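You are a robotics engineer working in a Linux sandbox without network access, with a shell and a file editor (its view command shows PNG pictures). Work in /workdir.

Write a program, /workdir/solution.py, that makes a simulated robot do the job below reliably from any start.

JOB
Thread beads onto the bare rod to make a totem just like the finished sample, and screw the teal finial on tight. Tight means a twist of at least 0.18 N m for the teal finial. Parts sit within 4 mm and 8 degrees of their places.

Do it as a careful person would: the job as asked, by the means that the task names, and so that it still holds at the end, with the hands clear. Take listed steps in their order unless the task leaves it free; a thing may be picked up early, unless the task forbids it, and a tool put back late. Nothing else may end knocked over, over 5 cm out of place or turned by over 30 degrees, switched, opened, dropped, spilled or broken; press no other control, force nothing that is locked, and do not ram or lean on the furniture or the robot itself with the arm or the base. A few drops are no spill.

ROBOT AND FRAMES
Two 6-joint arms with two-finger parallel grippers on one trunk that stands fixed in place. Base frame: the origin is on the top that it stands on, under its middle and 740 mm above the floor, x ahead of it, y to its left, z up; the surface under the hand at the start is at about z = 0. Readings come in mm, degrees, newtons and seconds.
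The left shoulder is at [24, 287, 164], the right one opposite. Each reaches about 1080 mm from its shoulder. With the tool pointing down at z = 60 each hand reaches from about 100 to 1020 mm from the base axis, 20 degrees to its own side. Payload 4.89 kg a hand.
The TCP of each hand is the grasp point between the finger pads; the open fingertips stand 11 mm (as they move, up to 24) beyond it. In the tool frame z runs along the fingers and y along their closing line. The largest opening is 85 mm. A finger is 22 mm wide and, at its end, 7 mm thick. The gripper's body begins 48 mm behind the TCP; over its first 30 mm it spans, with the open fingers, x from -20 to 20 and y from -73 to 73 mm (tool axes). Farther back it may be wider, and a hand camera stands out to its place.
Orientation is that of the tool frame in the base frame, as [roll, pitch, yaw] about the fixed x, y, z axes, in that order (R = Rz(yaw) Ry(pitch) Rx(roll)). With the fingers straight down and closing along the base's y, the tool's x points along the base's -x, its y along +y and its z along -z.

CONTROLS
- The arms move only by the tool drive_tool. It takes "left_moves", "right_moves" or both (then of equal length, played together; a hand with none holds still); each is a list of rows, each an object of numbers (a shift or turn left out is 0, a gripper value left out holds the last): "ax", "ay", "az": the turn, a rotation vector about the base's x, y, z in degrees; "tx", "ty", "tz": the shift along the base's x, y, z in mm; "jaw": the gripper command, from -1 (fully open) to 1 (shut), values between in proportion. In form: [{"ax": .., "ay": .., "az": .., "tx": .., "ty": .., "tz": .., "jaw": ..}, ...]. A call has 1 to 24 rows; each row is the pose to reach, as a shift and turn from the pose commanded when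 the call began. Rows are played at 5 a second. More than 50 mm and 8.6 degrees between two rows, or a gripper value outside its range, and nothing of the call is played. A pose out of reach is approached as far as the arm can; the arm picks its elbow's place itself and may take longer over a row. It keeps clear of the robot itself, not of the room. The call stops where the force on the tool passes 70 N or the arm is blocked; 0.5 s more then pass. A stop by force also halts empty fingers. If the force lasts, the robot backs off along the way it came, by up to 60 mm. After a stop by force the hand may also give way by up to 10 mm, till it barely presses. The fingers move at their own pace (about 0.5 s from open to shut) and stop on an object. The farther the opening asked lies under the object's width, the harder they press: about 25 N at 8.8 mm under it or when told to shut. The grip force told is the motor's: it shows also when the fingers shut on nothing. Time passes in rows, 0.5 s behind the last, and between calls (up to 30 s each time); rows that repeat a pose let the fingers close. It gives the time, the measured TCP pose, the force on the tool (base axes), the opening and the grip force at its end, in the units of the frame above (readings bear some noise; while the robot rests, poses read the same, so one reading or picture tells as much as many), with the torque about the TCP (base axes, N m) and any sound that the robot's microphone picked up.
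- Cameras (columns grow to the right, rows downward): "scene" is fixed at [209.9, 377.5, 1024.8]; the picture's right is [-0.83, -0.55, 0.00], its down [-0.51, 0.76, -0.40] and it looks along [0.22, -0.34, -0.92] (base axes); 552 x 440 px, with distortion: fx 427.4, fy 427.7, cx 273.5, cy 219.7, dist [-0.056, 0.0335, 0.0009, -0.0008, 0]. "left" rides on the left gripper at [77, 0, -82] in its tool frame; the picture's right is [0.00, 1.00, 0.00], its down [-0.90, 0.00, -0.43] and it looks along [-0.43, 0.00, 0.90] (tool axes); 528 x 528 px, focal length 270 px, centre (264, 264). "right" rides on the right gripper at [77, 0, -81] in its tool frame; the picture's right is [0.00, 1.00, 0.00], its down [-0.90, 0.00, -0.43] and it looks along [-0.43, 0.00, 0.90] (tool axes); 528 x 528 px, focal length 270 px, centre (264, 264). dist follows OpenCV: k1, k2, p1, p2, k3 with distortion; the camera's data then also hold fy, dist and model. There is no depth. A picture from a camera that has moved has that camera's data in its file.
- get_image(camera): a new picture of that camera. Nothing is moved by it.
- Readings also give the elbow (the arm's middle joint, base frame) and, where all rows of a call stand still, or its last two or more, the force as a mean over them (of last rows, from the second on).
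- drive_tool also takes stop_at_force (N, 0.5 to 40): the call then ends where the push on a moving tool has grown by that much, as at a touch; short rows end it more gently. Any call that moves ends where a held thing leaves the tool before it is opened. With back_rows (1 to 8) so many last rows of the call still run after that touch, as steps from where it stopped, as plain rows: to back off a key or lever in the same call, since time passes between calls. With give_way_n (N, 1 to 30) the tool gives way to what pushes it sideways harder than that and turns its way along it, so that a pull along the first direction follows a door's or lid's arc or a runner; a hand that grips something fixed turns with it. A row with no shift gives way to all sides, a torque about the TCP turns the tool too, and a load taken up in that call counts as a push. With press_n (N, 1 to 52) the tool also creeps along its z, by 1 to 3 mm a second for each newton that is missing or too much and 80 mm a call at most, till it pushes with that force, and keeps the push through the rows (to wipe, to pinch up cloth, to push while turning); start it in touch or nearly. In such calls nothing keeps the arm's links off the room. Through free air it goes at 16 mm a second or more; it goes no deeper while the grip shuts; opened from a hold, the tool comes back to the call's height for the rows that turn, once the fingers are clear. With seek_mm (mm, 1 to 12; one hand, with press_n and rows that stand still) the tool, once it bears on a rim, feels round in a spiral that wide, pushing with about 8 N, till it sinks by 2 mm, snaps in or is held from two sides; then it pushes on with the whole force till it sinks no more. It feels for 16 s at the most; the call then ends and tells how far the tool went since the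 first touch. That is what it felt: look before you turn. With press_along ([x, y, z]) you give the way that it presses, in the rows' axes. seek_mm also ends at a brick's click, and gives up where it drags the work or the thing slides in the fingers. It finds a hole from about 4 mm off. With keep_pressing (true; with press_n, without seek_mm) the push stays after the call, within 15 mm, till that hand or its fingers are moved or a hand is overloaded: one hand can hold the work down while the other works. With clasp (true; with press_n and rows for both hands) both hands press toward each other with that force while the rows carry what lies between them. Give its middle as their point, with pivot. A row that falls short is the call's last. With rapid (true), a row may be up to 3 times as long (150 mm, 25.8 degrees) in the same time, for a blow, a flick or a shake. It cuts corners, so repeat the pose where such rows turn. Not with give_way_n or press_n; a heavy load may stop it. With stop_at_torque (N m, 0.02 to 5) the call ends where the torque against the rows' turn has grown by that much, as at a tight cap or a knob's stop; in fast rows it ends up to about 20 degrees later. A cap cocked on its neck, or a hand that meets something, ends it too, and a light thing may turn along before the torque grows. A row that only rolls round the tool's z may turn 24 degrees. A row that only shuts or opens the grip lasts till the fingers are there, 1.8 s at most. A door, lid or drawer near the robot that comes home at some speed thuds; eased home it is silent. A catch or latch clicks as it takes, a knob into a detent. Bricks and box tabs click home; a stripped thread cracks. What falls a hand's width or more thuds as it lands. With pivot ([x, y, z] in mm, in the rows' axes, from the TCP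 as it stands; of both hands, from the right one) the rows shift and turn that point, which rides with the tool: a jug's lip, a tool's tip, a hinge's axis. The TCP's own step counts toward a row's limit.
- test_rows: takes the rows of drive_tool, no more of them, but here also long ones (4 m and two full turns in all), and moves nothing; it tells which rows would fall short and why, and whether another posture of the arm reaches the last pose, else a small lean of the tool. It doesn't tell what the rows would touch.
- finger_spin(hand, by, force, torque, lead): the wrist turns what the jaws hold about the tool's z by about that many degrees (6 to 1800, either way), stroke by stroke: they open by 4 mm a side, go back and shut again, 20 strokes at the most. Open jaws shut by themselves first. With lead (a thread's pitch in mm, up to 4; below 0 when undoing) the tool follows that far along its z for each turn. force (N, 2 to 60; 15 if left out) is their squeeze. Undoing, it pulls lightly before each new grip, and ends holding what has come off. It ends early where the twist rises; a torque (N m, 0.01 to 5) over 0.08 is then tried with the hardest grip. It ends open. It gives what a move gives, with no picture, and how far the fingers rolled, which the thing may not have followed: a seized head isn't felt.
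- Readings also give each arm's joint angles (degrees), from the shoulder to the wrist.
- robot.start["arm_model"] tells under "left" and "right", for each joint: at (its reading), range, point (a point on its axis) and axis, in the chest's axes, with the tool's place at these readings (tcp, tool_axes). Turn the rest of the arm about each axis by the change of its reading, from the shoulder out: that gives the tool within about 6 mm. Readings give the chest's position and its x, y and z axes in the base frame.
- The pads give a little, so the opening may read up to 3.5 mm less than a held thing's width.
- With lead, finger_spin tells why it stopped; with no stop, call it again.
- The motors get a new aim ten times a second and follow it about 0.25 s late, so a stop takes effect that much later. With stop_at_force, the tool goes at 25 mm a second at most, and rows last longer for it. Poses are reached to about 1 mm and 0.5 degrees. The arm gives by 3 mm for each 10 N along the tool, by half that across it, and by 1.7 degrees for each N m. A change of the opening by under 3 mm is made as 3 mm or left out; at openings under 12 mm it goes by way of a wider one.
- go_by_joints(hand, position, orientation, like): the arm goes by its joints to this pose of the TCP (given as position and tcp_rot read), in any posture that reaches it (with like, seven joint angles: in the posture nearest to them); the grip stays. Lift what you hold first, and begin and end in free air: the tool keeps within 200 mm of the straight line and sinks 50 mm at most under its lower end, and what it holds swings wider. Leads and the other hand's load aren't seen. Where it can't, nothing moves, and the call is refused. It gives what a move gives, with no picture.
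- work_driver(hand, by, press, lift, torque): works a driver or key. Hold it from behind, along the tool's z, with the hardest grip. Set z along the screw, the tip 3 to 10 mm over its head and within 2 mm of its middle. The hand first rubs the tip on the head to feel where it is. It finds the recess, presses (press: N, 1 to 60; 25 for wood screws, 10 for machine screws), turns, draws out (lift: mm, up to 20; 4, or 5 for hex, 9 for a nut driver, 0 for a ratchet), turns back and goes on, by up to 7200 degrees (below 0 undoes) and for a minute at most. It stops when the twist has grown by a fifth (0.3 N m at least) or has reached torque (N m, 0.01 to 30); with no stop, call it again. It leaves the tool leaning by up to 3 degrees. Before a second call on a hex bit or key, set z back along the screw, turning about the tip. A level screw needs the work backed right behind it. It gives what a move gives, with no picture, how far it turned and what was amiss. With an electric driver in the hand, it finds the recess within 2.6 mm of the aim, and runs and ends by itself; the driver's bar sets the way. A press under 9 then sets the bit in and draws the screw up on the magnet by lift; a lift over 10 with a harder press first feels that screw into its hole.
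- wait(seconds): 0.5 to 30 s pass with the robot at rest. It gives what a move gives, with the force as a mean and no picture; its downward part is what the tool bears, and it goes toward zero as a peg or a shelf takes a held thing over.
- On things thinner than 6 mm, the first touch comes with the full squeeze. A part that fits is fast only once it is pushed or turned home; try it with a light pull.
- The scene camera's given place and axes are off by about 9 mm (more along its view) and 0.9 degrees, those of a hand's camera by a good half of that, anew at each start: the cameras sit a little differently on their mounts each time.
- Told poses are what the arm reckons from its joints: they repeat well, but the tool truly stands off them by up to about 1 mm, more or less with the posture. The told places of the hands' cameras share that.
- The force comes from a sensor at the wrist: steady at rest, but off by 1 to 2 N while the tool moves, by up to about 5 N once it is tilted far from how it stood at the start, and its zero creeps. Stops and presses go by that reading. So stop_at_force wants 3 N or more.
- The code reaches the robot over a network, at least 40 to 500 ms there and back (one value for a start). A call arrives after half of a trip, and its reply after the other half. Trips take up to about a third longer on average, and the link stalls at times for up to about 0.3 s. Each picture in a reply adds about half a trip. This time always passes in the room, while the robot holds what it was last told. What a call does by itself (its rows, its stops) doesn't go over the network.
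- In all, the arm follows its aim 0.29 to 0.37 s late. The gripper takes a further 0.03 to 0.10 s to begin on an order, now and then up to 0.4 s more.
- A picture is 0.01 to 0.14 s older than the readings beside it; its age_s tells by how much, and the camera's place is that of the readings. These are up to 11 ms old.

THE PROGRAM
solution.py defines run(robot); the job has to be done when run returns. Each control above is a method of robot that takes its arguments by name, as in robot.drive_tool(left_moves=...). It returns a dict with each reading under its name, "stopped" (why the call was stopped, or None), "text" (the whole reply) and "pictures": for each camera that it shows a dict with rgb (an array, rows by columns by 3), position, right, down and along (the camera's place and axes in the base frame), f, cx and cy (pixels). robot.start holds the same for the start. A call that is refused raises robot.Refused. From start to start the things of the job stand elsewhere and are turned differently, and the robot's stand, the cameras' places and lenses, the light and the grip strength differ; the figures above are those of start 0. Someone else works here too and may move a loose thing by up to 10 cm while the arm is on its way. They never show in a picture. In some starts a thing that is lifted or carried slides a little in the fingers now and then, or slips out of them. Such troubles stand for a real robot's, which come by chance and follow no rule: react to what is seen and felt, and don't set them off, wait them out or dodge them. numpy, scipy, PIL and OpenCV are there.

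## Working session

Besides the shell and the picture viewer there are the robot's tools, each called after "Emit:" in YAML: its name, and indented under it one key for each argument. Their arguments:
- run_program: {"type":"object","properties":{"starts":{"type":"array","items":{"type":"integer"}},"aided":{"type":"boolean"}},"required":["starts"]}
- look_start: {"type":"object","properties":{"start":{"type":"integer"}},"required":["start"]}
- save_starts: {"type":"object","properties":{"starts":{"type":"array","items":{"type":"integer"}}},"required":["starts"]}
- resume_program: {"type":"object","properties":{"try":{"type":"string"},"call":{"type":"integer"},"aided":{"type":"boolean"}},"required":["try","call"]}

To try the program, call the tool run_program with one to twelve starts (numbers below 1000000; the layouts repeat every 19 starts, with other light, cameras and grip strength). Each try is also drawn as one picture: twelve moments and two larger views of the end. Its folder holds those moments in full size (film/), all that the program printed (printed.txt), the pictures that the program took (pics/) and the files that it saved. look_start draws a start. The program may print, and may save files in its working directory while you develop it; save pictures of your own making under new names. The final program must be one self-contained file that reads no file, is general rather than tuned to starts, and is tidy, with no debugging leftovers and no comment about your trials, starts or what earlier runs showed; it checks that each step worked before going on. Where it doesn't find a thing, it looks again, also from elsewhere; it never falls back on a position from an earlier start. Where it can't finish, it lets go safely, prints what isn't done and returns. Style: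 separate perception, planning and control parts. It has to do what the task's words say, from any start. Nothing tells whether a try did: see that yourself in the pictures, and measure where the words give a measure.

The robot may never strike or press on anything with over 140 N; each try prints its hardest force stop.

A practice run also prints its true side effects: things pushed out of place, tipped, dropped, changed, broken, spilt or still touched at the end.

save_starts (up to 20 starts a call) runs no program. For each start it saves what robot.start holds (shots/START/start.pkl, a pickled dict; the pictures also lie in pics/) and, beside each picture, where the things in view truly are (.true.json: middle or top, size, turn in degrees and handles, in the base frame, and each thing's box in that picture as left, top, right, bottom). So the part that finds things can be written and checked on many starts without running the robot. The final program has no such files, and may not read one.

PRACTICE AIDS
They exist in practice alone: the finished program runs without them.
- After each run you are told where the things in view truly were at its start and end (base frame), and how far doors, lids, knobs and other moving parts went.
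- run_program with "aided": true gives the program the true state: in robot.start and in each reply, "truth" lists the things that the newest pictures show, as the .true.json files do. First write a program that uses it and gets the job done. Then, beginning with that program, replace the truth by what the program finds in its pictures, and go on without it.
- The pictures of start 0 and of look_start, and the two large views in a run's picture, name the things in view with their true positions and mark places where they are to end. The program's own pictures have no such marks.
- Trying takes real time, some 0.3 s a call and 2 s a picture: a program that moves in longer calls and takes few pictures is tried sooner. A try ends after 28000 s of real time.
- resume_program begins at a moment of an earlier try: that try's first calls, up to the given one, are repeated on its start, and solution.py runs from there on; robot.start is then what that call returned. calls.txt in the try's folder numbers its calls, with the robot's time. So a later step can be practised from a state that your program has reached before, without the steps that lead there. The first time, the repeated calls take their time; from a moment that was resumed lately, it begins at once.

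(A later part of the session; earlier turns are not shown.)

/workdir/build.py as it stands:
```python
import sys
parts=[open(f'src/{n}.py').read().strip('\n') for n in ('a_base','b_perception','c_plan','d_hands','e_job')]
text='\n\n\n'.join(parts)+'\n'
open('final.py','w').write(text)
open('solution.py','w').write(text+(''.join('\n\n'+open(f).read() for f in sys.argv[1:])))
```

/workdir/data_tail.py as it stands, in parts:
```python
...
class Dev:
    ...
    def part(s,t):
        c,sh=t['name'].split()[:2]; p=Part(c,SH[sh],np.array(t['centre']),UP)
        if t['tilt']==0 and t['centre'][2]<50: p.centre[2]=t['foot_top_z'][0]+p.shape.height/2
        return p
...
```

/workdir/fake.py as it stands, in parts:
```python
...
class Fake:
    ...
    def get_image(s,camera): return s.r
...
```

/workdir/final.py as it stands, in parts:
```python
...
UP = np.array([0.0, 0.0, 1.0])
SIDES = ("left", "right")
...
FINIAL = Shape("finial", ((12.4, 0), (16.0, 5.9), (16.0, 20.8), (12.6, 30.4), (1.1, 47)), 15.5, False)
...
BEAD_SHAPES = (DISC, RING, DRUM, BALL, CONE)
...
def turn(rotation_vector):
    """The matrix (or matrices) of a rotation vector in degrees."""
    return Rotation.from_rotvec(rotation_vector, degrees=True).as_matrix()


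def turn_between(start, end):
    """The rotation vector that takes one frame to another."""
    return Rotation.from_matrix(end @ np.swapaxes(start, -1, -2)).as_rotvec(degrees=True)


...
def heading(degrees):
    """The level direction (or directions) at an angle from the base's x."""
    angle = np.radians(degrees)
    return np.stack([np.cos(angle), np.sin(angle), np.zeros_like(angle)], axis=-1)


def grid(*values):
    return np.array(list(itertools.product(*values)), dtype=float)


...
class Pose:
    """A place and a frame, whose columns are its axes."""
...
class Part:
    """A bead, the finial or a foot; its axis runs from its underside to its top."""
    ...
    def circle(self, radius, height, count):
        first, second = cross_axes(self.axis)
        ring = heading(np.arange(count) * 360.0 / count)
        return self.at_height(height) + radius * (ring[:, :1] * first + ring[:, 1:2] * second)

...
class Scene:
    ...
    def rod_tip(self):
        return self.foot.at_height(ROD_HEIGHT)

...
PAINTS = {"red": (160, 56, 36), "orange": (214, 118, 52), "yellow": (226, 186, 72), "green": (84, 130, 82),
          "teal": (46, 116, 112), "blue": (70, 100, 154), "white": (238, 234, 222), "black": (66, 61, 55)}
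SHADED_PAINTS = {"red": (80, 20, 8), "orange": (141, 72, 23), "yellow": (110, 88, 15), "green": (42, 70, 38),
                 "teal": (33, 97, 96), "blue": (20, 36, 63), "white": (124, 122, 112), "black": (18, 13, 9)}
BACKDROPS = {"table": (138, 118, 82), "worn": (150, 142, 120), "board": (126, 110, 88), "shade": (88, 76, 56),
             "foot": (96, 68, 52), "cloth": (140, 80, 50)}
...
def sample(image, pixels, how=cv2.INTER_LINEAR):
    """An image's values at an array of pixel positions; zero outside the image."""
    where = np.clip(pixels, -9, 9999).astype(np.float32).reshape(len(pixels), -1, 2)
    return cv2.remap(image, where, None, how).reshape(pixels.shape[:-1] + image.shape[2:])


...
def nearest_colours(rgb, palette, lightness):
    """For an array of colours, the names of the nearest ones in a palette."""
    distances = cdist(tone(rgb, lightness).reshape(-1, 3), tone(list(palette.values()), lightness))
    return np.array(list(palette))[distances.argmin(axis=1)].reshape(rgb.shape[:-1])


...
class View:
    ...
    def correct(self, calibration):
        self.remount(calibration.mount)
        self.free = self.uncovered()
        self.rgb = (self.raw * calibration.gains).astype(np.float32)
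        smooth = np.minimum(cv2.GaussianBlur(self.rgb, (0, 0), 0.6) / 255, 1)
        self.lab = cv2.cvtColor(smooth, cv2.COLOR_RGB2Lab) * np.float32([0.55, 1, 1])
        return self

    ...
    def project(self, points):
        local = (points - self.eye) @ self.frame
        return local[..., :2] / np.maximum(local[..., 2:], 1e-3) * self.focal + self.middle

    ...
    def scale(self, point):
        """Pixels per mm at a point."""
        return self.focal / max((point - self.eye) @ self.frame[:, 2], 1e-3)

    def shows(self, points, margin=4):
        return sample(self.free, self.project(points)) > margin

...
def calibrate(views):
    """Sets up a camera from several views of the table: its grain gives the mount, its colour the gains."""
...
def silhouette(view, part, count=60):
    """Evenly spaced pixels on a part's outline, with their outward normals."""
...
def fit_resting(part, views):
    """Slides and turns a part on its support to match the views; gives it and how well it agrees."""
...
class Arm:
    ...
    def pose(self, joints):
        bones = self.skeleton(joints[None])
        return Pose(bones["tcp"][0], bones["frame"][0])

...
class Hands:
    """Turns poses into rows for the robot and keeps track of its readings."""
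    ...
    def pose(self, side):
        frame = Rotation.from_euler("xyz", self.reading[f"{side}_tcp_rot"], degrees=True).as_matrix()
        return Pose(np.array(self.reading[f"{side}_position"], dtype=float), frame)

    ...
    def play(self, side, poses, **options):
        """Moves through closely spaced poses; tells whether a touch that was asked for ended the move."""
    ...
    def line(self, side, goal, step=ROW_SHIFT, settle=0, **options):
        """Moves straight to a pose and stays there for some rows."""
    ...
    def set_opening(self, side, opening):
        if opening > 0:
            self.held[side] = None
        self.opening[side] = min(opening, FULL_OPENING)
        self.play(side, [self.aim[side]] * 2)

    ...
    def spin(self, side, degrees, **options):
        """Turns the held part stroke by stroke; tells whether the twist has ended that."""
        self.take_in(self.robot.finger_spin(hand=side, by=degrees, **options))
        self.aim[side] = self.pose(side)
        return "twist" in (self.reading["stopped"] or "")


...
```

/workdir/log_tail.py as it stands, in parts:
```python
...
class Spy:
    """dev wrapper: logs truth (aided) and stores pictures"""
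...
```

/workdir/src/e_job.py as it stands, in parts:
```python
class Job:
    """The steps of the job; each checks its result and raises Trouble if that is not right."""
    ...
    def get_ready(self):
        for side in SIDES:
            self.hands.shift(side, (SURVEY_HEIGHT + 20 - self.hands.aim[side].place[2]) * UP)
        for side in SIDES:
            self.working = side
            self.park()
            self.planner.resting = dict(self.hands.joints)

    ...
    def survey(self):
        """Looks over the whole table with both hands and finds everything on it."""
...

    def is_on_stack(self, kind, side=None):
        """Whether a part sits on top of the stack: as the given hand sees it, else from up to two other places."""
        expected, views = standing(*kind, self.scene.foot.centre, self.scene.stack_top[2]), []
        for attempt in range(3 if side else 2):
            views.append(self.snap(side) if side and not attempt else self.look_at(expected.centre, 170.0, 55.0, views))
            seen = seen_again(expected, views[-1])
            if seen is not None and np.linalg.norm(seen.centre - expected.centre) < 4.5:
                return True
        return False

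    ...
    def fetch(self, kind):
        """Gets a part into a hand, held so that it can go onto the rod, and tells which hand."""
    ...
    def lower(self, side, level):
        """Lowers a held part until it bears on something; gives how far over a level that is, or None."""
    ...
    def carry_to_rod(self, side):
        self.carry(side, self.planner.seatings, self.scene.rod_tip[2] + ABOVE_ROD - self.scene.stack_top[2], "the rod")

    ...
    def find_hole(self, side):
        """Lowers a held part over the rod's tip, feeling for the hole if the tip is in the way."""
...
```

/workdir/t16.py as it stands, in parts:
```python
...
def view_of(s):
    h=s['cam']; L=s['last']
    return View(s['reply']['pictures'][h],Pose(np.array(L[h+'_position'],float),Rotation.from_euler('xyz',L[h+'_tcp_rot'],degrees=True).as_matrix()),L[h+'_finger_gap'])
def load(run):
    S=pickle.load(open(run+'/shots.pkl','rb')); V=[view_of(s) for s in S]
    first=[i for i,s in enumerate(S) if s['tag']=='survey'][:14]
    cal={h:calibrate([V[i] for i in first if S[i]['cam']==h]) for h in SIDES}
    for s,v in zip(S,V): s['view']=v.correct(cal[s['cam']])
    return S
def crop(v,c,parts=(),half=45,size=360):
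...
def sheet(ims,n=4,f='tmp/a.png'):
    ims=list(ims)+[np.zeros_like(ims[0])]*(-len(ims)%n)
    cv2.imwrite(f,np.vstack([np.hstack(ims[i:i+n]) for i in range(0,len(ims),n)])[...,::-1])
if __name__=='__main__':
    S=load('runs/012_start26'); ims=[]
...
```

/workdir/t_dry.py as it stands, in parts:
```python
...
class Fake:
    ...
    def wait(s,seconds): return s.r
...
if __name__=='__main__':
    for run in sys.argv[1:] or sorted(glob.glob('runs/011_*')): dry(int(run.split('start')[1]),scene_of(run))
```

```bash
cd /workdir && for r in 008 009 010; do echo == $r; cut -c1-230 runs/${r}_start23/printed.txt | tail -32; done; head -3 runs/010_start23/calls.txt; tail -3 runs/007_start23/calls.txt
```

```text
== 008
over [365.0, 74.3, 331.6] [179.9, 0.2, -100.1] F [-0.1  0.1 -0.3] T [-0.04, 0.01, 0.01] gap 32.4 t 461.9 | [365.0, 75.0, 328.0] 86.0 0 [365.0, 74.0, 155.0] -90.0
     None []
touch [365.2, 74.4, 317.8] [179.9, 0.2, -100.1] F [-0.1 -0.5 -0.1] T [-0.01, 0.02, 0.01] gap 32.4 t 465.4 | [365.0, 75.0, 315.0] 86.0 0 [365.0, 74.0, 155.0] -90.0
     None []
spin [364.8, 74.3, 314.8] [-179.7, 0.0, 80.3] F [ 0.2 -0.2  0.1] T [0.03, 0.01, 0.0] gap 47.9 t 508.2 | [365.0, 74.0, 311.0] 86.0 0 [365.0, 74.0, 155.0] -90.0
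     None ['fingers rolled: 720.0', 'strokes: 5']
spin [364.8, 74.4, 312.6] [179.6, 0.0, 80.1] F [ 0.5 -0.1  0.7] T [0.01, 0.02, 0.01] gap 47.9 t 558.3 | [365.0, 74.0, 309.0] 85.0 0 [365.0, 74.0, 155.0] -90.0
     None ['fingers rolled: 720.0', 'strokes: 5']
spin [365.1, 74.4, 310.5] [179.7, -0.1, 80.3] F [0.1 0.3 0.4] T [-0.03, 0.03, 0.0] gap 47.9 t 609.5 | [365.0, 74.0, 306.0] 84.0 0 [365.0, 74.0, 155.0] -90.0
     None ['fingers rolled: 720.0', 'strokes: 5']
spin [364.7, 73.6, 310.7] [-179.0, -0.2, -93.1] F [ 0.1 -0.4 -0.1] T [0.01, -0.03, -0.02] gap 47.5 t 634.2 | [365.0, 74.0, 306.0] 29.0 0 [365.0, 74.0, 155.0] -90.0
     the twist at the wrist rose to the torque asked for ['fingers rolled: 36.0', 'strokes: 2', 'stopped: the twist at the wrist rose to the torque asked for']
spin [364.6, 73.7, 311.0] [-179.1, -0.2, -103.9] F [ 0.4  0.  -0.2] T [-0.04, 0.03, -0.02] gap 49.0 t 646.8 | [365.0, 74.0, 306.0] 17.0 0 [365.0, 74.0, 155.0] -90.0
     the twist at the wrist rose to the torque asked for ['fingers rolled: 1.0', 'strokes: 2', 'stopped: the twist at the wrist rose to the torque asked for']
end [364.5, 73.7, 381.3] [-179.1, -0.2, -103.9] F [ 0.7  0.1 -0.2] T [-0.02, 0.1, -0.01] gap 60.8 t 649.2 | [365.0, 74.0, 306.0] 17.0 0 [365.0, 74.0, 155.0] -90.0
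     None []
== 009
shut 79.8 T [-0.04, 0.07, 0.01] 33.5 | [365.0, 74.0, 306.0] 82.0 0 [365.0, 74.0, 155.0] -90.0
t0 74.4 T [-0.02, 0.09, 0.14] 33.9 | [365.0, 74.0, 306.0] 77.0 0 [365.0, 74.0, 155.0] -90.0
t1 68.1 T [-0.11, 0.05, 0.13] 33.4 | [365.0, 74.0, 306.0] 70.0 0 [365.0, 74.0, 155.0] -90.0
t2 62.3 T [-0.02, 0.06, 0.14] 33.6 | [365.0, 74.0, 306.0] 65.0 0 [365.0, 74.0, 155.0] -90.0
t3 56.2 T [-0.06, 0.09, 0.15] 34.0 | [365.0, 74.0, 306.0] 59.0 0 [365.0, 74.0, 155.0] -90.0
t4 50.4 T [-0.06, 0.08, 0.21] 34.0 | [365.0, 74.0, 306.0] 53.0 0 [365.0, 74.0, 155.0] -90.0
Traceback (most recent call last):
  File "solution.py", line 755, in run
    p=H.aim[h]; H.play(h,[Pose(p.place-0.02*UP,turn(-6*UP)@p.frame)]*3); rep('t%d'%i)
                ~~~~~~^^^^^^^^^^^^^^^^^^^^^^^^^^^^^^^^^^^^^^^^^^^^^^^^^
  File "solution.py", line 721, in play
    raise Trouble(f"the {side} hand fell short: {stopped or 'it did not reach the pose'}")
<run_path>.Trouble: the right hand fell short: it did not reach the pose
== 010
[ 45.1   9.9  84.8  95.1  90.2 145.3]
[ 44.8  10.3  84.   93.8  89.6 -25.1]
shut -110.1 T [0.01, 0.09, -0.01] 33.9 | [365.0, 74.0, 306.0] 82.0 0 [365.0, 74.0, 155.0] -90.0
t0 -115.7 T [-0.01, 0.02, 0.15] 33.8 | [365.0, 74.0, 306.0] 77.0 0 [365.0, 74.0, 155.0] -90.0
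t1 -121.7 T [-0.04, 0.06, 0.17] 34.1 | [365.0, 74.0, 306.0] 71.0 0 [365.0, 74.0, 155.0] -90.0
t2 -127.6 T [-0.03, 0.07, 0.18] 33.8 | [365.0, 74.0, 306.0] 65.0 0 [365.0, 74.0, 155.0] -90.0
t3 -133.8 T [-0.1, 0.05, 0.16] 33.6 | [365.0, 74.0, 306.0] 58.0 0 [365.0, 74.0, 155.0] -90.0
t4 -139.8 T [-0.03, 0.04, 0.19] 33.9 | [365.0, 74.0, 306.0] 53.0 0 [365.0, 74.0, 155.0] -90.0
t5 -145.8 T [0.01, -0.02, 0.2] 33.4 | [365.0, 74.0, 306.0] 47.0 0 [365.0, 74.0, 155.0] -90.0
t6 -151.6 T [-0.01, 0.07, 0.16] 33.6 | [365.0, 74.0, 306.0] 41.0 0 [365.0, 74.0, 155.0] -90.0
t7 -157.6 T [0.0, 0.0, 0.2] 34.0 | [365.0, 74.0, 306.0] 35.0 0 [365.0, 74.0, 155.0] -90.0
t8 -163.8 T [0.0, 0.06, 0.2] 33.6 | [365.0, 74.0, 306.0] 29.0 0 [365.0, 74.0, 155.0] -90.0
t9 -169.6 T [-0.05, 0.04, 0.19] 34.0 | [365.0, 74.0, 306.0] 23.0 0 [365.0, 74.0, 155.0] -90.0
t10 -175.8 T [-0.06, 0.1, 0.18] 33.4 | [365.0, 74.0, 306.0] 17.0 0 [365.0, 74.0, 155.0] -90.0
t11 178.5 T [0.06, 0.05, 0.2] 34.5 | [365.0, 74.0, 306.0] 11.0 0 [365.0, 74.0, 155.0] -90.0
t12 172.5 T [0.05, 0.01, 0.2] 33.3 | [365.0, 74.0, 306.0] 5.0 0 [365.0, 74.0, 155.0] -90.0
t13 166.3 T [-0.07, 0.05, 0.27] 34.1 | [365.0, 74.0, 306.0] -1.0 0 [365.0, 74.0, 155.0] -90.0
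t14 160.4 T [-0.04, 0.0, 0.26] 33.8 | [365.0, 74.0, 306.0] -7.0 0 [365.0, 74.0, 155.0] -90.0
t15 154.5 T [-0.04, 0.04, 0.24] 34.1 | [365.0, 74.0, 306.0] -13.0 0 [365.0, 74.0, 155.0] -90.0
t16 148.4 T [-0.04, 0.1, 0.27] 33.2 | [365.0, 74.0, 306.0] -19.0 0 [365.0, 74.0, 155.0] -90.0
t17 142.5 T [0.08, 0.06, 0.27] 33.8 | [365.0, 74.0, 306.0] -24.0 0 [365.0, 74.0, 155.0] -90.0
t18 136.8 T [0.0, 0.04, 0.4] 34.2 | [365.0, 74.0, 306.0] -28.0 0 [365.0, 74.0, 155.0] -90.0
t19 130.4 T [0.04, 0.05, 0.29] 33.6 | [365.0, 74.0, 306.0] -28.0 0 [365.0, 74.0, 155.0] -90.0
t20 124.5 T [-0.12, -0.02, 0.23] 33.5 | [365.0, 74.0, 306.0] -28.0 0 [365.0, 74.0, 155.0] -91.0
t21 118.2 T [-0.08, 0.08, 0.23] 33.6 | [365.0, 74.0, 306.0] -28.0 0 [365.0, 74.0, 155.0] -91.0
1 1.0 s drive_tool
2 2.5 s drive_tool
3 5.0 s drive_tool
246 455.8 s drive_tool
247 455.8 s get_image
248 456.9 s drive_tool
```

```bash
cd /workdir && cat > fin_tail3.py <<'E'
def run(robot):
    spy=Spy(robot); j=Job(spy); H=j.hands
    SH={s.name:s for s in BEAD_SHAPES+(FINIAL,)}
    TRUE='blue disc,white ring,red drum,green cone,yellow ball,white disc,black ring,green drum,orange cone,blue ball,yellow disc,red ring,teal finial'.split(',')
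    j.get_ready(); j.pattern=tuple((n.split()[0],SH[n.split()[1]]) for n in TRUE); j.survey(); j.scene.stack=list(j.pattern[:-1])
    h=j.fetch(j.pattern[-1]); j.carry_to_rod(h); j.find_hole(h); j.lower(h,j.scene.rod_tip[2]-8)
    def rep(tag):
        t=np.mean([spy.wait(seconds=0.5)[h+'_wrist_torque'][2] for _ in range(3)]); r=spy.get_image(camera=h); f=spy.T['teal finial']
        print('%s hand %.0f T %.2f fin %s z%s |'%(tag,H.reading[h+'_tcp_rot'][2],t,f['yaw'],f['centre'][2]),end=' ')
    def regrip():
        H.set_opening(h,45); pose=H.aim[h]; un=j.planner.arms[h].pose(H.joints[h]*[1,1,1,1,1,0])
        H.line(h,Pose(pose.place,turn(turn_between(pose.frame,un.frame)*UP)@pose.frame),settle=2); H.set_opening(h,0); print()
    def steps(n,d):
        for i in range(n):
            p=H.aim[h]; H.line(h,Pose(p.place-d/360*1.25*UP,turn(-d*UP)@p.frame),settle=1); rep('')
    rep('start'); print('call',spy.n)
    H.spin(h,900,force=20,torque=.25,lead=1.25); H.held[h]=None; regrip(); rep('a'); steps(2,15)
    H.spin(h,900,force=20,torque=.25,lead=1.25); print('call',spy.n)
    for k in range(4): regrip(); steps(7,20)
E
python build.py log_tail.py fin_tail3.py
```

```text
(no output)
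```

Emit:
run_program:
  starts: [19,23]
  aided: true

```text
start 19: the program ran to its end; ended at 457 s after 220 calls; force stops 0; side effects: totem finial is still touched; picture: runs/013_start19/film.png
truly, at the start (base frame, mm): totem foot middle [334.0, 23.0, 155.0], turned -89.0 degrees; blue disc bead middle [469.0, -1.0, 20.0], turned 29.0 degrees; white ring bead middle [449.0, -105.0, 19.0], turned -53.0 degrees; red drum bead middle [160.0, -65.0, 17.0], turned -24.0 degrees; green cone bead middle [241.0, -333.0, 24.0], turned -90.0 degrees; yellow ball bead middle [376.0, 388.0, 26.0], turned 41.0 degrees; white disc bead middle [299.0, -115.0, 20.0], turned 75.0 degrees; black ring bead middle [413.0, 162.0, 19.0], turned 96.0 degrees; green drum bead middle [407.0, -181.0, 24.0], turned 48.0 degrees; orange cone bead middle [417.0, 232.0, 24.0], turned -11.0 degrees; blue ball bead middle [134.0, 21.0, 14.0], turned 5.0 degrees; yellow disc bead middle [332.0, 148.0, 20.0], turned -89.0 degrees; red ring bead middle [428.0, -323.0, 19.0], turned -160.0 degrees; teal finial middle [338.0, -192.0, 36.0], turned 91.0 degrees; finished sample totem middle [597.0, -199.0, 177.0], turned -98.0 degrees; bead board middle [334.0, 23.0, 6.0], turned -89.0 degrees
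truly, at the end (base frame, mm): totem foot middle [334.0, 23.0, 155.0], turned -91.0 degrees; blue disc bead middle [469.0, -1.0, 20.0], turned 29.0 degrees; white ring bead middle [449.0, -105.0, 19.0], turned -53.0 degrees; red drum bead middle [160.0, -65.0, 17.0], turned -24.0 degrees; green cone bead middle [241.0, -333.0, 24.0], turned -90.0 degrees; yellow ball bead middle [376.0, 388.0, 26.0], turned 41.0 degrees; white disc bead middle [299.0, -115.0, 20.0], turned 75.0 degrees; black ring bead middle [413.0, 162.0, 19.0], turned 96.0 degrees; green drum bead middle [407.0, -181.0, 24.0], turned 48.0 degrees; orange cone bead middle [417.0, 232.0, 24.0], turned -11.0 degrees; blue ball bead middle [134.0, 21.0, 14.0], turned 5.0 degrees; yellow disc bead middle [332.0, 148.0, 20.0], turned -89.0 degrees; red ring bead middle [428.0, -323.0, 19.0], turned -160.0 degrees; teal finial middle [334.0, 23.0, 306.0], turned 116.0 degrees; bead board middle [334.0, 23.0, 6.0], turned -89.0 degrees; green ball bead middle [230.0, 236.0, 26.0], turned -89.0 degrees
[33 t=62] survey 15 foot [333.4, 22.8] [334.0, 23.0, 155.0] [('red drum', [159.8, -64.6, 17.3], 31)]
[40 t=84] picked teal finial right lean 0 held [-0.1, 0.0, 5.7] gap 32.9 grip 33.6
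    in hand: diff [-5.2, 0.0, 5.1] 9 deg agree 0.63  | prior err [0.0, 0.4, -0.1] fit err [4.7, 2.7, -5.1] tilt 0
    lower -> 0.1 F [0.6, -0.2, 0.7]
start hand -153 T 0.02 fin 118.0 z314.0 | call 49
      [50 finger_spin] {'hand': 'right', 'by': 900, 'force': 20, 'torque': 0.25, 'lead': 1.25} None [] [333.8, 23.1, 315.4]

a hand -136 T 0.03 fin -62.0 z310.0 |  hand -151 T 0.00 fin -77.0 z310.0 |  hand -166 T 0.00 fin -92.0 z310.0 |       [68 finger_spin] {'hand': 'right', 'by': 900, 'force': 20, 'torque': 0.25, 'lead': 1.25} None [] [334.0, 23.1, 312.8]
call 68

 hand -156 T 0.01 fin 67.0 z307.0 |  hand -176 T 0.01 fin 47.0 z307.0 |  hand 164 T -0.02 fin 27.0 z307.0 |  hand 144 T -0.00 fin 7.0 z307.0 |  hand 124 T -0.01 fin -13.0 z307.0 |  hand 104 T -0.00 fin -33.0 z307.0 |  hand 84 T 0.01 fin -53.0 z307.0 | 
 hand -157 T 0.02 fin -73.0 z307.0 |  hand -177 T 0.02 fin -93.0 z307.0 |  hand 163 T 0.01 fin -114.0 z307.0 |  hand 143 T 0.00 fin -133.0 z306.0 |  hand 123 T 0.00 fin -154.0 z306.0 |  hand 103 T 0.00 fin -174.0 z306.0 |  hand 83 T -0.02 fin 166.0 z306.0 | 
 hand -157 T -0.01 fin 147.0 z306.0 |  hand -177 T 0.17 fin 127.0 z306.0 |  hand 163 T 0.20 fin 118.0 z306.0 |  hand 144 T 0.45 fin 118.0 z306.0 |  hand 123 T 0.22 fin 118.0 z306.0 |  hand 104 T 0.33 fin 117.0 z306.0 |  hand 84 T 0.23 fin 117.0 z306.0 | 
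 hand -156 T 0.24 fin 117.0 z306.0 |  hand -176 T 0.41 fin 117.0 z306.0 |  hand 163 T 0.20 fin 117.0 z306.0 |  hand 144 T 0.39 fin 117.0 z306.0 |  hand 123 T 0.08 fin 117.0 z306.0 |  hand 104 T 0.47 fin 116.0 z306.0 |  hand 83 T 0.18 fin 116.0 z306.0 |

start 23: the program ran to its end; ended at 387 s after 220 calls; force stops 0; side effects: totem finial is still touched; picture: runs/013_start23/film.png
truly, at the start (base frame, mm): totem foot middle [365.0, 74.0, 155.0], turned -90.0 degrees; blue disc bead middle [507.0, 261.0, 20.0], turned -63.0 degrees; white ring bead middle [486.0, 11.0, 19.0], turned -164.0 degrees; red drum bead middle [269.0, 28.0, 24.0], turned -178.0 degrees; green cone bead middle [172.0, -262.0, 12.0], turned 154.0 degrees; yellow ball bead middle [496.0, 377.0, 26.0], turned 34.0 degrees; white disc bead middle [378.0, -53.0, 20.0], turned -90.0 degrees; black ring bead middle [468.0, 188.0, 19.0], turned 101.0 degrees; green drum bead middle [458.0, -77.0, 24.0], turned -35.0 degrees; orange cone bead middle [365.0, 289.0, 24.0], turned -90.0 degrees; blue ball bead middle [299.0, -32.0, 26.0], turned -63.0 degrees; yellow disc bead middle [339.0, 203.0, 20.0], turned 149.0 degrees; red ring bead middle [503.0, -198.0, 19.0], turned -94.0 degrees; teal finial middle [365.0, -141.0, 36.0], turned 90.0 degrees; finished sample totem middle [634.0, -122.0, 177.0], turned -67.0 degrees
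truly, at the end (base frame, mm): totem foot middle [365.0, 74.0, 155.0], turned -91.0 degrees; blue disc bead middle [507.0, 261.0, 20.0], turned -63.0 degrees; white ring bead middle [486.0, 11.0, 19.0], turned -164.0 degrees; red drum bead middle [269.0, 28.0, 24.0], turned -178.0 degrees; green cone bead middle [172.0, -262.0, 12.0], turned 154.0 degrees; yellow ball bead middle [496.0, 377.0, 26.0], turned 34.0 degrees; white disc bead middle [378.0, -53.0, 20.0], turned -90.0 degrees; black ring bead middle [468.0, 188.0, 19.0], turned 101.0 degrees; green drum bead middle [458.0, -77.0, 24.0], turned -35.0 degrees; orange cone bead middle [365.0, 289.0, 24.0], turned -90.0 degrees; blue ball bead middle [299.0, -32.0, 26.0], turned -63.0 degrees; yellow disc bead middle [339.0, 203.0, 20.0], turned 149.0 degrees; red ring bead middle [503.0, -198.0, 19.0], turned -94.0 degrees; teal finial middle [365.0, 74.0, 306.0], turned 105.0 degrees; bead board middle [365.0, 74.0, 6.0], turned -90.0 degrees; green ball bead middle [265.0, 289.0, 26.0], turned -90.0 degrees
[33 t=51] survey 15 foot [365.7, 74.9] [365.0, 74.0, 155.0] []
[40 t=70] picked teal finial right lean 0 held [-0.4, 0.0, 5.8] gap 32.4 grip 34.0
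    in hand: diff [-1.7, 0.0, 1.8] 4 deg agree 0.63  | prior err [0.4, 0.7, -0.0] fit err [1.9, 1.5, -1.8] tilt 0
    lower -> -0.0 F [-2.2, -1.3, 0.4]
start hand -153 T 0.00 fin 106.0 z314.0 | call 49
      [50 finger_spin] {'hand': 'right', 'by': 900, 'force': 20, 'torque': 0.25, 'lead': 1.25} None [] [364.6, 74.4, 316.0]

a hand -135 T -0.01 fin -75.0 z310.0 |  hand -150 T -0.02 fin -90.0 z310.0 |  hand -165 T -0.01 fin -104.0 z310.0 |       [68 finger_spin] {'hand': 'right', 'by': 900, 'force': 20, 'torque': 0.25, 'lead': 1.25} None [] [365.3, 74.6, 312.3]
call 68

 hand -155 T -0.02 fin 57.0 z307.0 |  hand -175 T -0.03 fin 37.0 z307.0 |  hand 165 T -0.02 fin 17.0 z307.0 |  hand 145 T -0.02 fin -3.0 z307.0 |  hand 125 T -0.00 fin -23.0 z307.0 |  hand 105 T -0.00 fin -43.0 z307.0 |  hand 85 T -0.02 fin -63.0 z307.0 | 
 hand -155 T -0.02 fin -83.0 z307.0 |  hand -175 T -0.02 fin -103.0 z307.0 |  hand 165 T -0.01 fin -123.0 z307.0 |  hand 145 T -0.01 fin -143.0 z306.0 |  hand 125 T -0.02 fin -163.0 z306.0 |  hand 105 T -0.00 fin 177.0 z306.0 |  hand 85 T -0.01 fin 157.0 z306.0 | 
 hand -155 T -0.01 fin 137.0 z306.0 |  hand -175 T 0.12 fin 117.0 z306.0 |  hand 166 T 0.33 fin 106.0 z306.0 |  hand 145 T 0.07 fin 106.0 z306.0 |  hand 126 T 0.27 fin 106.0 z306.0 |  hand 106 T 0.22 fin 106.0 z306.0 |  hand 86 T 0.15 fin 106.0 z306.0 | 
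 hand -154 T 0.34 fin 106.0 z306.0 |  hand -175 T 0.08 fin 106.0 z306.0 |  hand 166 T 0.34 fin 106.0 z306.0 |  hand 145 T 0.06 fin 106.0 z306.0 |  hand 126 T 0.21 fin 105.0 z306.0 |  hand 106 T 0.23 fin 105.0 z306.0 |  hand 85 T 0.19 fin 105.0 z306.0 |
```

```bash
cd /workdir && cat > fin_tail4.py <<'E'
def run(robot):
    H=Hands(robot); h='right'; H.opening[h]=45; log=[]
    def rep():
        R=[robot.wait(seconds=0.5) for _ in range(3)]; r=robot.get_image(camera=h); T={t['name']:t for t in r['truth']}
        print('%.0f/%.0f:%.2f,%.1f'%(H.reading[h+'_tcp_rot'][2],T['teal finial']['yaw'],np.mean([x[h+'_wrist_torque'][2] for x in R]),np.mean([x[h+'_finger_gap'] for x in R])),*[l for l in H.reading['text'].split('\n') if l.startswith('heard')],end=' ')
    H.set_opening(h,45); p=H.aim[h]; H.line(h,Pose(p.place,turn(np.clip(H.joints[h][5]+100,-175,175)*UP)@p.frame),settle=2); print(H.joints[h],p.place)
    H.set_opening(h,0); rep()
    for d in STEPS:
        p=H.aim[h]; H.play(h,[Pose(p.place,turn(-d*UP)@p.frame)]*2); rep()
    H.set_opening(h,45); rep()
STEPS=[15]*5+[3]*40
E
python build.py fin_tail4.py; grep -n finger_spin runs/010_start23/calls.txt runs/013_start23/calls.txt; sed -n 140,160p runs/013_start23/calls.txt | awk '{printf "%s ",$0} NR%4==0{print ""}'
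```

```text
runs/010_start23/calls.txt:255:255 508.2 s finger_spin
runs/010_start23/calls.txt:257:257 558.3 s finger_spin
runs/010_start23/calls.txt:259:259 609.5 s finger_spin
runs/013_start23/calls.txt:50:50 146.4 s finger_spin
runs/013_start23/calls.txt:68:68 226.7 s finger_spin
140 302.3 s drive_tool 141 303.4 s wait 142 304.4 s wait 143 305.5 s wait 
144 305.6 s get_image 145 306.9 s drive_tool 146 311.7 s drive_tool 147 312.9 s drive_tool 
148 314.4 s drive_tool 149 315.5 s wait 150 316.5 s wait 151 317.6 s wait 
152 317.7 s get_image 153 319.2 s drive_tool 154 320.2 s wait 155 321.3 s wait 
156 322.4 s wait 157 322.4 s get_image 158 323.9 s drive_tool 159 325.0 s wait 
160 326.1 s wait 
```

Emit:
resume_program:
  try: "010_start23"
  call: 260
  aided: true

```text
start 23: the program ran to its end; ended at 826 s after 238 calls; force stops 0; side effects: none; picture: runs/014_start23/film.png
truly, at the start (base frame, mm): totem foot middle [365.0, 74.0, 155.0], turned -90.0 degrees; blue disc bead middle [507.0, 261.0, 20.0], turned -63.0 degrees; white ring bead middle [486.0, 11.0, 19.0], turned -164.0 degrees; red drum bead middle [269.0, 28.0, 24.0], turned -178.0 degrees; green cone bead middle [172.0, -262.0, 12.0], turned 154.0 degrees; yellow ball bead middle [496.0, 377.0, 26.0], turned 34.0 degrees; white disc bead middle [378.0, -53.0, 20.0], turned -90.0 degrees; black ring bead middle [468.0, 188.0, 19.0], turned 101.0 degrees; green drum bead middle [458.0, -77.0, 24.0], turned -35.0 degrees; orange cone bead middle [365.0, 289.0, 24.0], turned -90.0 degrees; blue ball bead middle [299.0, -32.0, 26.0], turned -63.0 degrees; yellow disc bead middle [339.0, 203.0, 20.0], turned 149.0 degrees; red ring bead middle [503.0, -198.0, 19.0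], turned -94.0 degrees; teal finial middle [365.0, -141.0, 36.0], turned 90.0 degrees; finished sample totem middle [634.0, -122.0, 177.0], turned -67.0 degrees
truly, at the end (base frame, mm): totem foot middle [365.0, 74.0, 155.0], turned -93.0 degrees; blue disc bead middle [365.0, 73.0, 51.0], turned -97.0 degrees; white ring bead middle [365.0, 73.0, 66.0], turned -169.0 degrees; green cone bead middle [365.0, 75.0, 109.0], turned 18.0 degrees; yellow ball bead middle [366.0, 74.0, 135.0], turned -7.0 degrees; white disc bead middle [365.0, 73.0, 156.0], turned -77.0 degrees; black ring bead middle [365.0, 74.0, 170.0], turned 84.0 degrees; green drum bead middle [366.0, 74.0, 189.0], turned -31.0 degrees; orange cone bead middle [364.0, 74.0, 213.0], turned -108.0 degrees; blue ball bead middle [364.0, 75.0, 239.0], turned -72.0 degrees; yellow disc bead middle [365.0, 74.0, 261.0], turned 132.0 degrees; red ring bead middle [365.0, 73.0, 275.0], turned -82.0 degrees; teal finial middle [365.0, 74.0, 306.0], turned -31.0 degrees; bead board middle [365.0, 75.0, 6.0], turned -90.0 degrees; green ball bead middle [265.0, 289.0, 26.0], turned -90.0 degrees; blue drum bead middle [265.0, -141.0, 24.0], turned -90.0 degrees
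[ 44.8  10.4  83.8  93.7  89.6 -30.4] [365.   74.5 310.6]
-105/84:0.00,32.4 -120/69:0.09,32.4 -134/54:0.08,32.4 -150/39:0.11,32.4 -164/24:0.10,32.4 -179/9:0.10,32.4 178/6:0.12,32.4 175/3:0.15,32.4 172/0:0.13,32.4 169/-3:0.12,32.4 166/-6:0.19,32.4 163/-9:0.16,32.4 160/-12:0.19,32.4 157/-15:0.20,32.4 154/-18:0.15,32.4 151/-21:0.16,32.4 148/-24:0.18,32.4 145/-27:0.17,32.4 142/-28:0.49,32.4 139/-28:0.40,32.8 136/-29:0.35,32.8 133/-29:0.28,32.8 130/-29:0.26,32.8 127/-29:0.23,32.8 124/-29:0.17,32.4 120/-29:0.18,32.4 118/-29:0.14,32.4 115/-29:0.33,32.8 112/-29:0.39,32.1 109/-29:0.43,32.4 106/-29:0.42,32.4 103/-29:0.39,32.8 100/-30:0.39,32.8 97/-30:0.33,32.8 94/-30:0.28,32.8 91/-30:0.23,32.8 88/-30:0.19,32.4 85/-30:0.19,32.4 82/-30:0.11,32.0 79/-30:0.22,32.8 76/-30:0.35,32.4 73/-30:0.43,32.4 70/-30:0.44,32.4 67/-30:0.43,32.4 64/-31:0.38,32.8 61/-31:0.34,32.8 60/-31:-0.01,44.6
```

```bash
cd /workdir && cat t12.py | head -50
```

```text
from t10 import *
good=[];bad=[]; n=0
for r in RUNS+['runs/007_start23','runs/007_start31']:
    S,T=load(r)
    for s in S:
        if s['tag'] not in('hover','seated'): continue
        t=next(t for t in s['reply']['truth'] if t['name'].startswith(s['name']))
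        if t['tilt']%180>3: continue
        p=true_part(t); v=s['view']
        if not v.shows(p.centre[None]).all(): continue
        n+=1
        q=seen_again(replace(p,centre=p.centre+[1,-1,0]),v)
        if q is None or np.linalg.norm((q.centre-p.centre)[:2])>2.3: print('miss',r[-2:],s['tag'],p.name,q and q.centre-p.centre)
        for d in ((12,0,0),(0,22,0),(-40,30,0),(0,-9,0)):
            q=seen_again(replace(p,centre=p.centre+d),v)
            if q and np.linalg.norm((q.centre-p.centre)[:2])>3: print('false',r[-2:],s['tag'],p.name,d,np.round(q.centre-p.centre))
print(n)
```

```bash
cd /workdir && cat > t17.py <<'E'
from t16 import *
import glob,os
def cases():
    f='tmp/cases17.pkl'
    out=[]
    for run in sorted(glob.glob('runs/011_*')+glob.glob('runs/012_*')+glob.glob('runs/007_*')):
        S=[s for s in pickle.load(open(run+'/shots.pkl','rb')) if s['cam']!='scene']
        first=[s for s in S if s['tag']=='survey'][:14]
        cal={h:calibrate([view_of(s) for s in first if s['cam']==h]) for h in SIDES}
        for s in S:
            if s['tag'] not in('hover','seated','pick','is_on_stack'): continue
            t=next((t for t in s['reply']['truth'] if t['name'].startswith(s['name'])),None)
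            if t is None or t['tilt']%180>3: continue
            c,sh=t['name'].split()[:2]
            out.append((run[5:],s['tag'],Part(c,SH[sh],np.array(t['centre'],float),UP),view_of(s).correct(cal[s['cam']])))
    return out
def share_old(part,view):
    middle = view.project(part.centre)
    pixels = middle + (silhouette(view, part)[0] - middle)[:, None] * np.linspace(0.3, 0.85, 5)[:, None]
    colours = sample(view.rgb, pixels)
    lit = nearest_colours(colours, {**PAINTS, **BACKDROPS}, 0.6) == part.colour
    return np.mean(lit | (nearest_colours(colours, SHADED_PAINTS, 0.35) == part.colour))
if __name__=='__main__':
    C=cases(); print(len(C)); R=[]; rng=np.random.default_rng(0)
    for run,tag,p,v in C:
        if not v.shows(p.centre[None]).all(): continue
        f,a=fit_resting(p,[v]); fa=[]
        for k in range(4):
            q=replace(p,centre=p.centre+heading(np.array(rng.uniform(0,360)))*rng.uniform(50,80))
            if v.shows(q.centre[None],20).all():
                g,b=fit_resting(q,[v]); fa.append((b,share_old(g,v),np.linalg.norm(g.centre-q.centre)))
        R.append((run,tag,p.name,a,share_old(f,v),fa))
    print('true: lowest share',[(r[0],r[1],r[2],round(r[3],2),round(r[4],2)) for r in sorted(R,key=lambda r:r[4])[:12]])
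    print('true: lowest agreement',[(r[0],r[1],r[2],round(r[3],2),round(r[4],2)) for r in sorted(R,key=lambda r:r[3])[:8]])
    F=[(r[2],)+tuple(np.round(x,2)) for r in R for x in r[5]]
    print(len(F),'false: top agreement',sorted(F,key=lambda f:-f[1])[:12])
E
time python t17.py 2>&1 | sed 's/np.float64//g'
```

```text
187
true: lowest share [('012_start26', 'pick', 'red drum', (0.78), (0.51)), ('012_start26', 'pick', 'red drum', (0.76), (0.54)), ('012_start26', 'pick', 'red drum', (0.77), (0.54)), ('012_start26', 'pick', 'red drum', (0.78), (0.54)), ('012_start26', 'pick', 'red drum', (0.77), (0.55)), ('007_start31', 'hover', 'red drum', (0.84), (0.57)), ('007_start31', 'seated', 'red ring', (0.95), (0.57)), ('011_start29', 'hover', 'red drum', (1.0), (0.64)), ('007_start31', 'seated', 'red drum', (0.93), (0.65)), ('011_start21', 'hover', 'red drum', (1.0), (0.65)), ('012_start19', 'is_on_stack', 'red drum', (0.87), (0.68)), ('011_start22', 'hover', 'red drum', (1.0), (0.69))]
true: lowest agreement [('011_start29', 'hover', 'black ring', (0.35), (1.0)), ('007_start31', 'seated', 'white disc', (0.45), (1.0)), ('011_start26', 'hover', 'white disc', (0.48), (0.93)), ('007_start23', 'seated', 'white disc', (0.48), (1.0)), ('011_start30', 'hover', 'white disc', (0.5), (0.94)), ('011_start37', 'hover', 'white disc', (0.51), (0.92)), ('007_start23', 'hover', 'white disc', (0.51), (0.97)), ('011_start22', 'hover', 'white disc', (0.52), (0.96))]
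714 false: top agreement [('red drum', (0.34), (0.05), (4.93)), ('red ring', (0.34), (0.04), (4.11)), ('blue disc', (0.33), (0.15), (5.91)), ('blue ball', (0.3), (0.01), (13.9)), ('blue disc', (0.29), (0.08), (1.19)), ('orange cone', (0.28), (0.0), (3.0)), ('white disc', (0.27), (0.25), (2.69)), ('red drum', (0.26), (0.0), (2.05)), ('white disc', (0.25), (0.72), (1.1)), ('green cone', (0.25), (0.11), (4.22)), ('black ring', (0.25), (0.0), (5.29)), ('white ring', (0.24), (0.63), (3.43))]
real	1m2.863s
user	1m6.388s
sys	0m6.816s
```

```bash
cd /workdir && cat > t18.py <<'E'
from t16 import *
S=[s for s in pickle.load(open('runs/011_start27/shots.pkl','rb')) if s['cam']!='scene']
first=[s for s in S if s['tag']=='survey'][:14]
cal={h:calibrate([view_of(s) for s in first if s['cam']==h]) for h in SIDES}
ims=[]
for s in first:
    v=view_of(s).correct(cal[s['cam']]); c=np.array([80,0,50.])
    if v.shows(c[None],20).all():
        half=130; size=420; im=crop(v,c,half=half,size=size); p=v.project(c); k=size/(2*half*v.scale(c))
        for q in grid((0,76),(-26,26),(60,103)):
            x=(v.project(q)-p)*k+size/2; cv2.circle(im,tuple(int(a) for a in x),2,(255,0,255) if q[2]>80 else (0,255,0),-1)
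        for q in heading(np.arange(0,360,20))*54:
            x=(v.project(q)-p)*k+size/2; cv2.circle(im,tuple(int(a) for a in x),1,(0,255,255),-1)
        ims.append(im)
print(len(ims)); sheet(ims[:6],3)
E
python t18.py
```

```text
4
```

View /workdir/tmp/a.png

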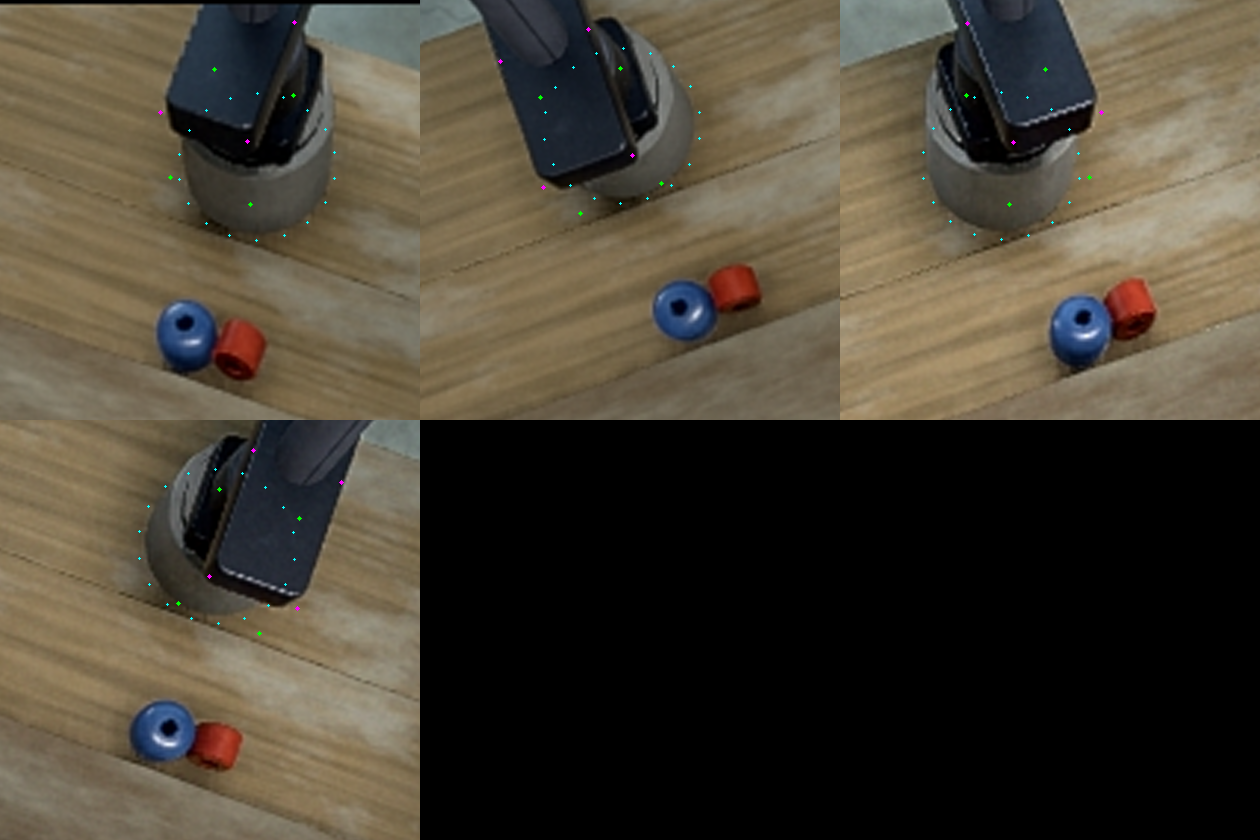

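```bash
cd /workdir && cat pdev.py | head -40; head -c 1500 all.txt; ls shots/0 shots/0/pics; python - <<'E'
import json,glob
for n in range(19):
    T={}
    for f in glob.glob(f'/workdir/shots/{n}/pics/*.true.json'):
        d=json.load(open(f)); d=d if isinstance(d,list) else d.get('things',d)
        for t in d: T[t['name']]=t
    print(n,len(T),[k for k in ('bead board','totem foot','finished sample totem','green ball bead','blue drum bead') if k not in T],end='; ')
print(T['teal finial'])
E
```

```text
import numpy as np; np.set_printoptions(suppress=True,linewidth=200)
import pickle,json,sys,time,glob,os
DEBUG=True
exec(open('src/a_base.py').read()+open('src/b_perception.py').read())
SH={s.name:s for s in BEAD_SHAPES+(FINIAL,)}
RUNS=sorted(glob.glob('runs/011_*'))
def mkview(s):
    h=s['cam']; L=s['last']
    return View(s['reply']['pictures'][h],Pose(np.array(L[h+'_position'],float),Rotation.from_euler('xyz',L[h+'_tcp_rot'],degrees=True).as_matrix()),L[h+'_finger_gap'])
def load(run,recal=False):
    S=[s for s in pickle.load(open(run+'/shots.pkl','rb')) if s['cam']!='scene']
    for s in S: s['view']=mkview(s)
    f='tmp/cal_'+os.path.basename(run)+'.pkl'
    if recal or not os.path.exists(f):
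        t=time.time(); cal={h:calibrate([s['view'] for s in S if s['cam']==h and s['tag']=='survey']) for h in SIDES}
        print(run,{h:np.round(e.mount,2) for h,e in cal.items()},'%.1fs'%(time.time()-t)); pickle.dump({h:vars(c) for h,c in cal.items()},open(f,'wb'))
    cal=pickle.load(open(f,'rb'))
    for s in S: s['view'].correct(Calibration(**cal[s['cam']]))
    T={}
    for s in S:
        for t in s['reply']['truth']: T.setdefault(t['name'],t)
    return S,T
def tagged(S,tag): return [s['view'] for s in S if s['tag']==tag]
def sheet(ims,cols,name='tmp/a.png'):
    H=max(i.shape[0] for i in ims); W=max(i.shape[1] for i in ims)
    ims=[np.pad(i,((0,H-i.shape[0]),(0,W-i.shape[1]),(0,0))) for i in ims]
    while len(ims)%cols: ims.append(ims[0]*0)
    cv2.imwrite(name,np.vstack([np.hstack(ims[i:i+cols]) for i in range(0,len(ims),cols)])[:,:,::-1])
def true_part(t):
    c,sh=t['name'].split()[:2]; p=Part(c,SH[sh],np.array(t['centre'],float),UP)
    if t['tilt'] in (0,180) and t['centre'][2]<50: p.centre[2]=t['foot_top_z'][0]+p.shape.height/2
    return p
def overlay(v,parts,half=None,k=4,gamma=1.5,size=None):
    c=v.project(parts[0].centre); half=half or int(34*v.scale(parts[0].centre)); k=size/2/half if size else k
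    M=np.array([[k,0,(half-c[0])*k],[0,k,(half-c[1])*k]]); n=int(round(2*half*k))
    im=cv2.warpAffine((255*np.clip(v.rgb/255,0,1)**(1/gamma)).astype(np.uint8),M,(n,n),flags=cv2.INTER_CUBIC)
    for p,col in zip(parts,[(255,0,255),(0,255,255),(255,255,0)]*9):
        for q in silhouette(v,p,50)[0]: cv2.circle(im,tuple(int(round(x)) for x in M@[*q,1]),1,col,-1)
    return np.ascontiguousarray(im[::-1,::-1])
== 0 [577.2, 141.3, 303.8] [501.8, -250.6, 339.8] [180.0, 0.0, 180.0] [-180.0, 0.0, 180.0] [ 209.9  377.5 1024.8] 427.4 270.5 (528, 528, 3)
    bead board [334.0, 23.0, 6.0] [740.0, 320.0, 12.0] -89.0 0 [0.0, 12.0]
    black ring bead [413.0, 162.0, 19.0] [40.0, 38.0, 14.0] 96.0 0 [12.0, 26.0]
    blue ball bead [134.0, 21.0, 14.0] [40.0, 38.0, 28.0] 5.0 0 [0.0, 28.0]
    blue disc bead [469.0, -1.0, 20.0] [57.0, 54.0, 15.0] 29.0 0 [12.0, 27.0]
    finished sample totem [597.0, -199.0, 177.0] [135.0, 135.0, 353.0] -98.0 0 [0.0, 353.0]
    green cone bead [241.0, -333.0, 24.0] [50.0, 48.0, 24.0] -90.0 0 [12.0, 36.0]
    green drum bead [407.0, -181.0, 24.0] [31.0, 29.0, 24.0] 48.0 0 [12.0, 36.0]
    orange cone bead [417.0, 232.0, 24.0] [50.0, 48.0, 24.0] -11.0 0 [12.0, 36.0]
    red drum bead [160.0, -65.0, 17.0] [31.0, 29.0, 24.0] -24.0 32 [-3.0, 37.0]
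    red ring bead [428.0, -323.0, 19.0] [40.0, 38.0, 14.0] -160.0 0 [12.0, 26.0]
    teal finial [338.0, -192.0, 36.0] [33.0, 33.0, 47.0] 91.0 0 [12.0, 59.0]
    totem foot [334.0, 23.0, 155.0] [120.0, 120.0, 286.0] -89.0 0 [12.0, 298.0]
    white disc bead [299.0, -115.0, 20.0] [57.0, 54.0, 15.0] 75.0 0 [12.0, 27.0]
    white ring bead [449.0, -105.0, 19.0] [40.0, 38.0, 14.0] -53.0 0 [12.0, 26.0]
    yellow ball bead [376.0, 388.0, 26.0] [40.0, 38.0, 28.0] 41.0 0 [12.0, 40.0]
    yellow disc bead [332.0, 148.0, 20.0] [57.0, 54.0, 15.0] -89.0 0 [12.0, 27.0]
== 1 [515.1, 222.5, 327.7] [576.4, -264.4, 285.1] [-180.0, 0.0, -180.0shots/0:
pics
start.pkl

shots/0/pics:
000_left.json
000_left.png
000_left.true.json
000_right.json
000_right.png
000_right.true.json
000_scene.json
000_scene.png
000_scene.true.json
0 16 ['green ball bead', 'blue drum bead']; 1 16 ['green ball bead', 'blue drum bead']; 2 15 ['green ball bead', 'blue drum bead']; 3 16 ['green ball bead', 'blue drum bead']; 4 16 ['bead board', 'green ball bead']; 5 16 ['green ball bead', 'blue drum bead']; 6 16 ['bead board', 'blue drum bead']; 7 16 ['green ball bead', 'blue drum bead']; 8 16 ['green ball bead', 'blue drum bead']; 9 16 ['green ball bead', 'blue drum bead']; 10 16 ['bead board', 'green ball bead']; 11 16 ['bead board', 'blue drum bead']; 12 16 ['bead board', 'blue drum bead']; 13 16 ['bead board', 'blue drum bead']; 14 16 ['bead board', 'green ball bead']; 15 16 ['bead board', 'blue drum bead']; 16 16 ['bead board', 'green ball bead']; 17 16 ['bead board', 'green ball bead', 'blue drum bead']; 18 16 ['green ball bead', 'blue drum bead']; {'name': 'teal finial', 'centre': [356.0, -149.0, 26.0], 'size': [33.0, 33.0, 47.0], 'yaw': -81.0, 'tilt': 106, 'foot_top_z': [4.0, 48.0]}
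```

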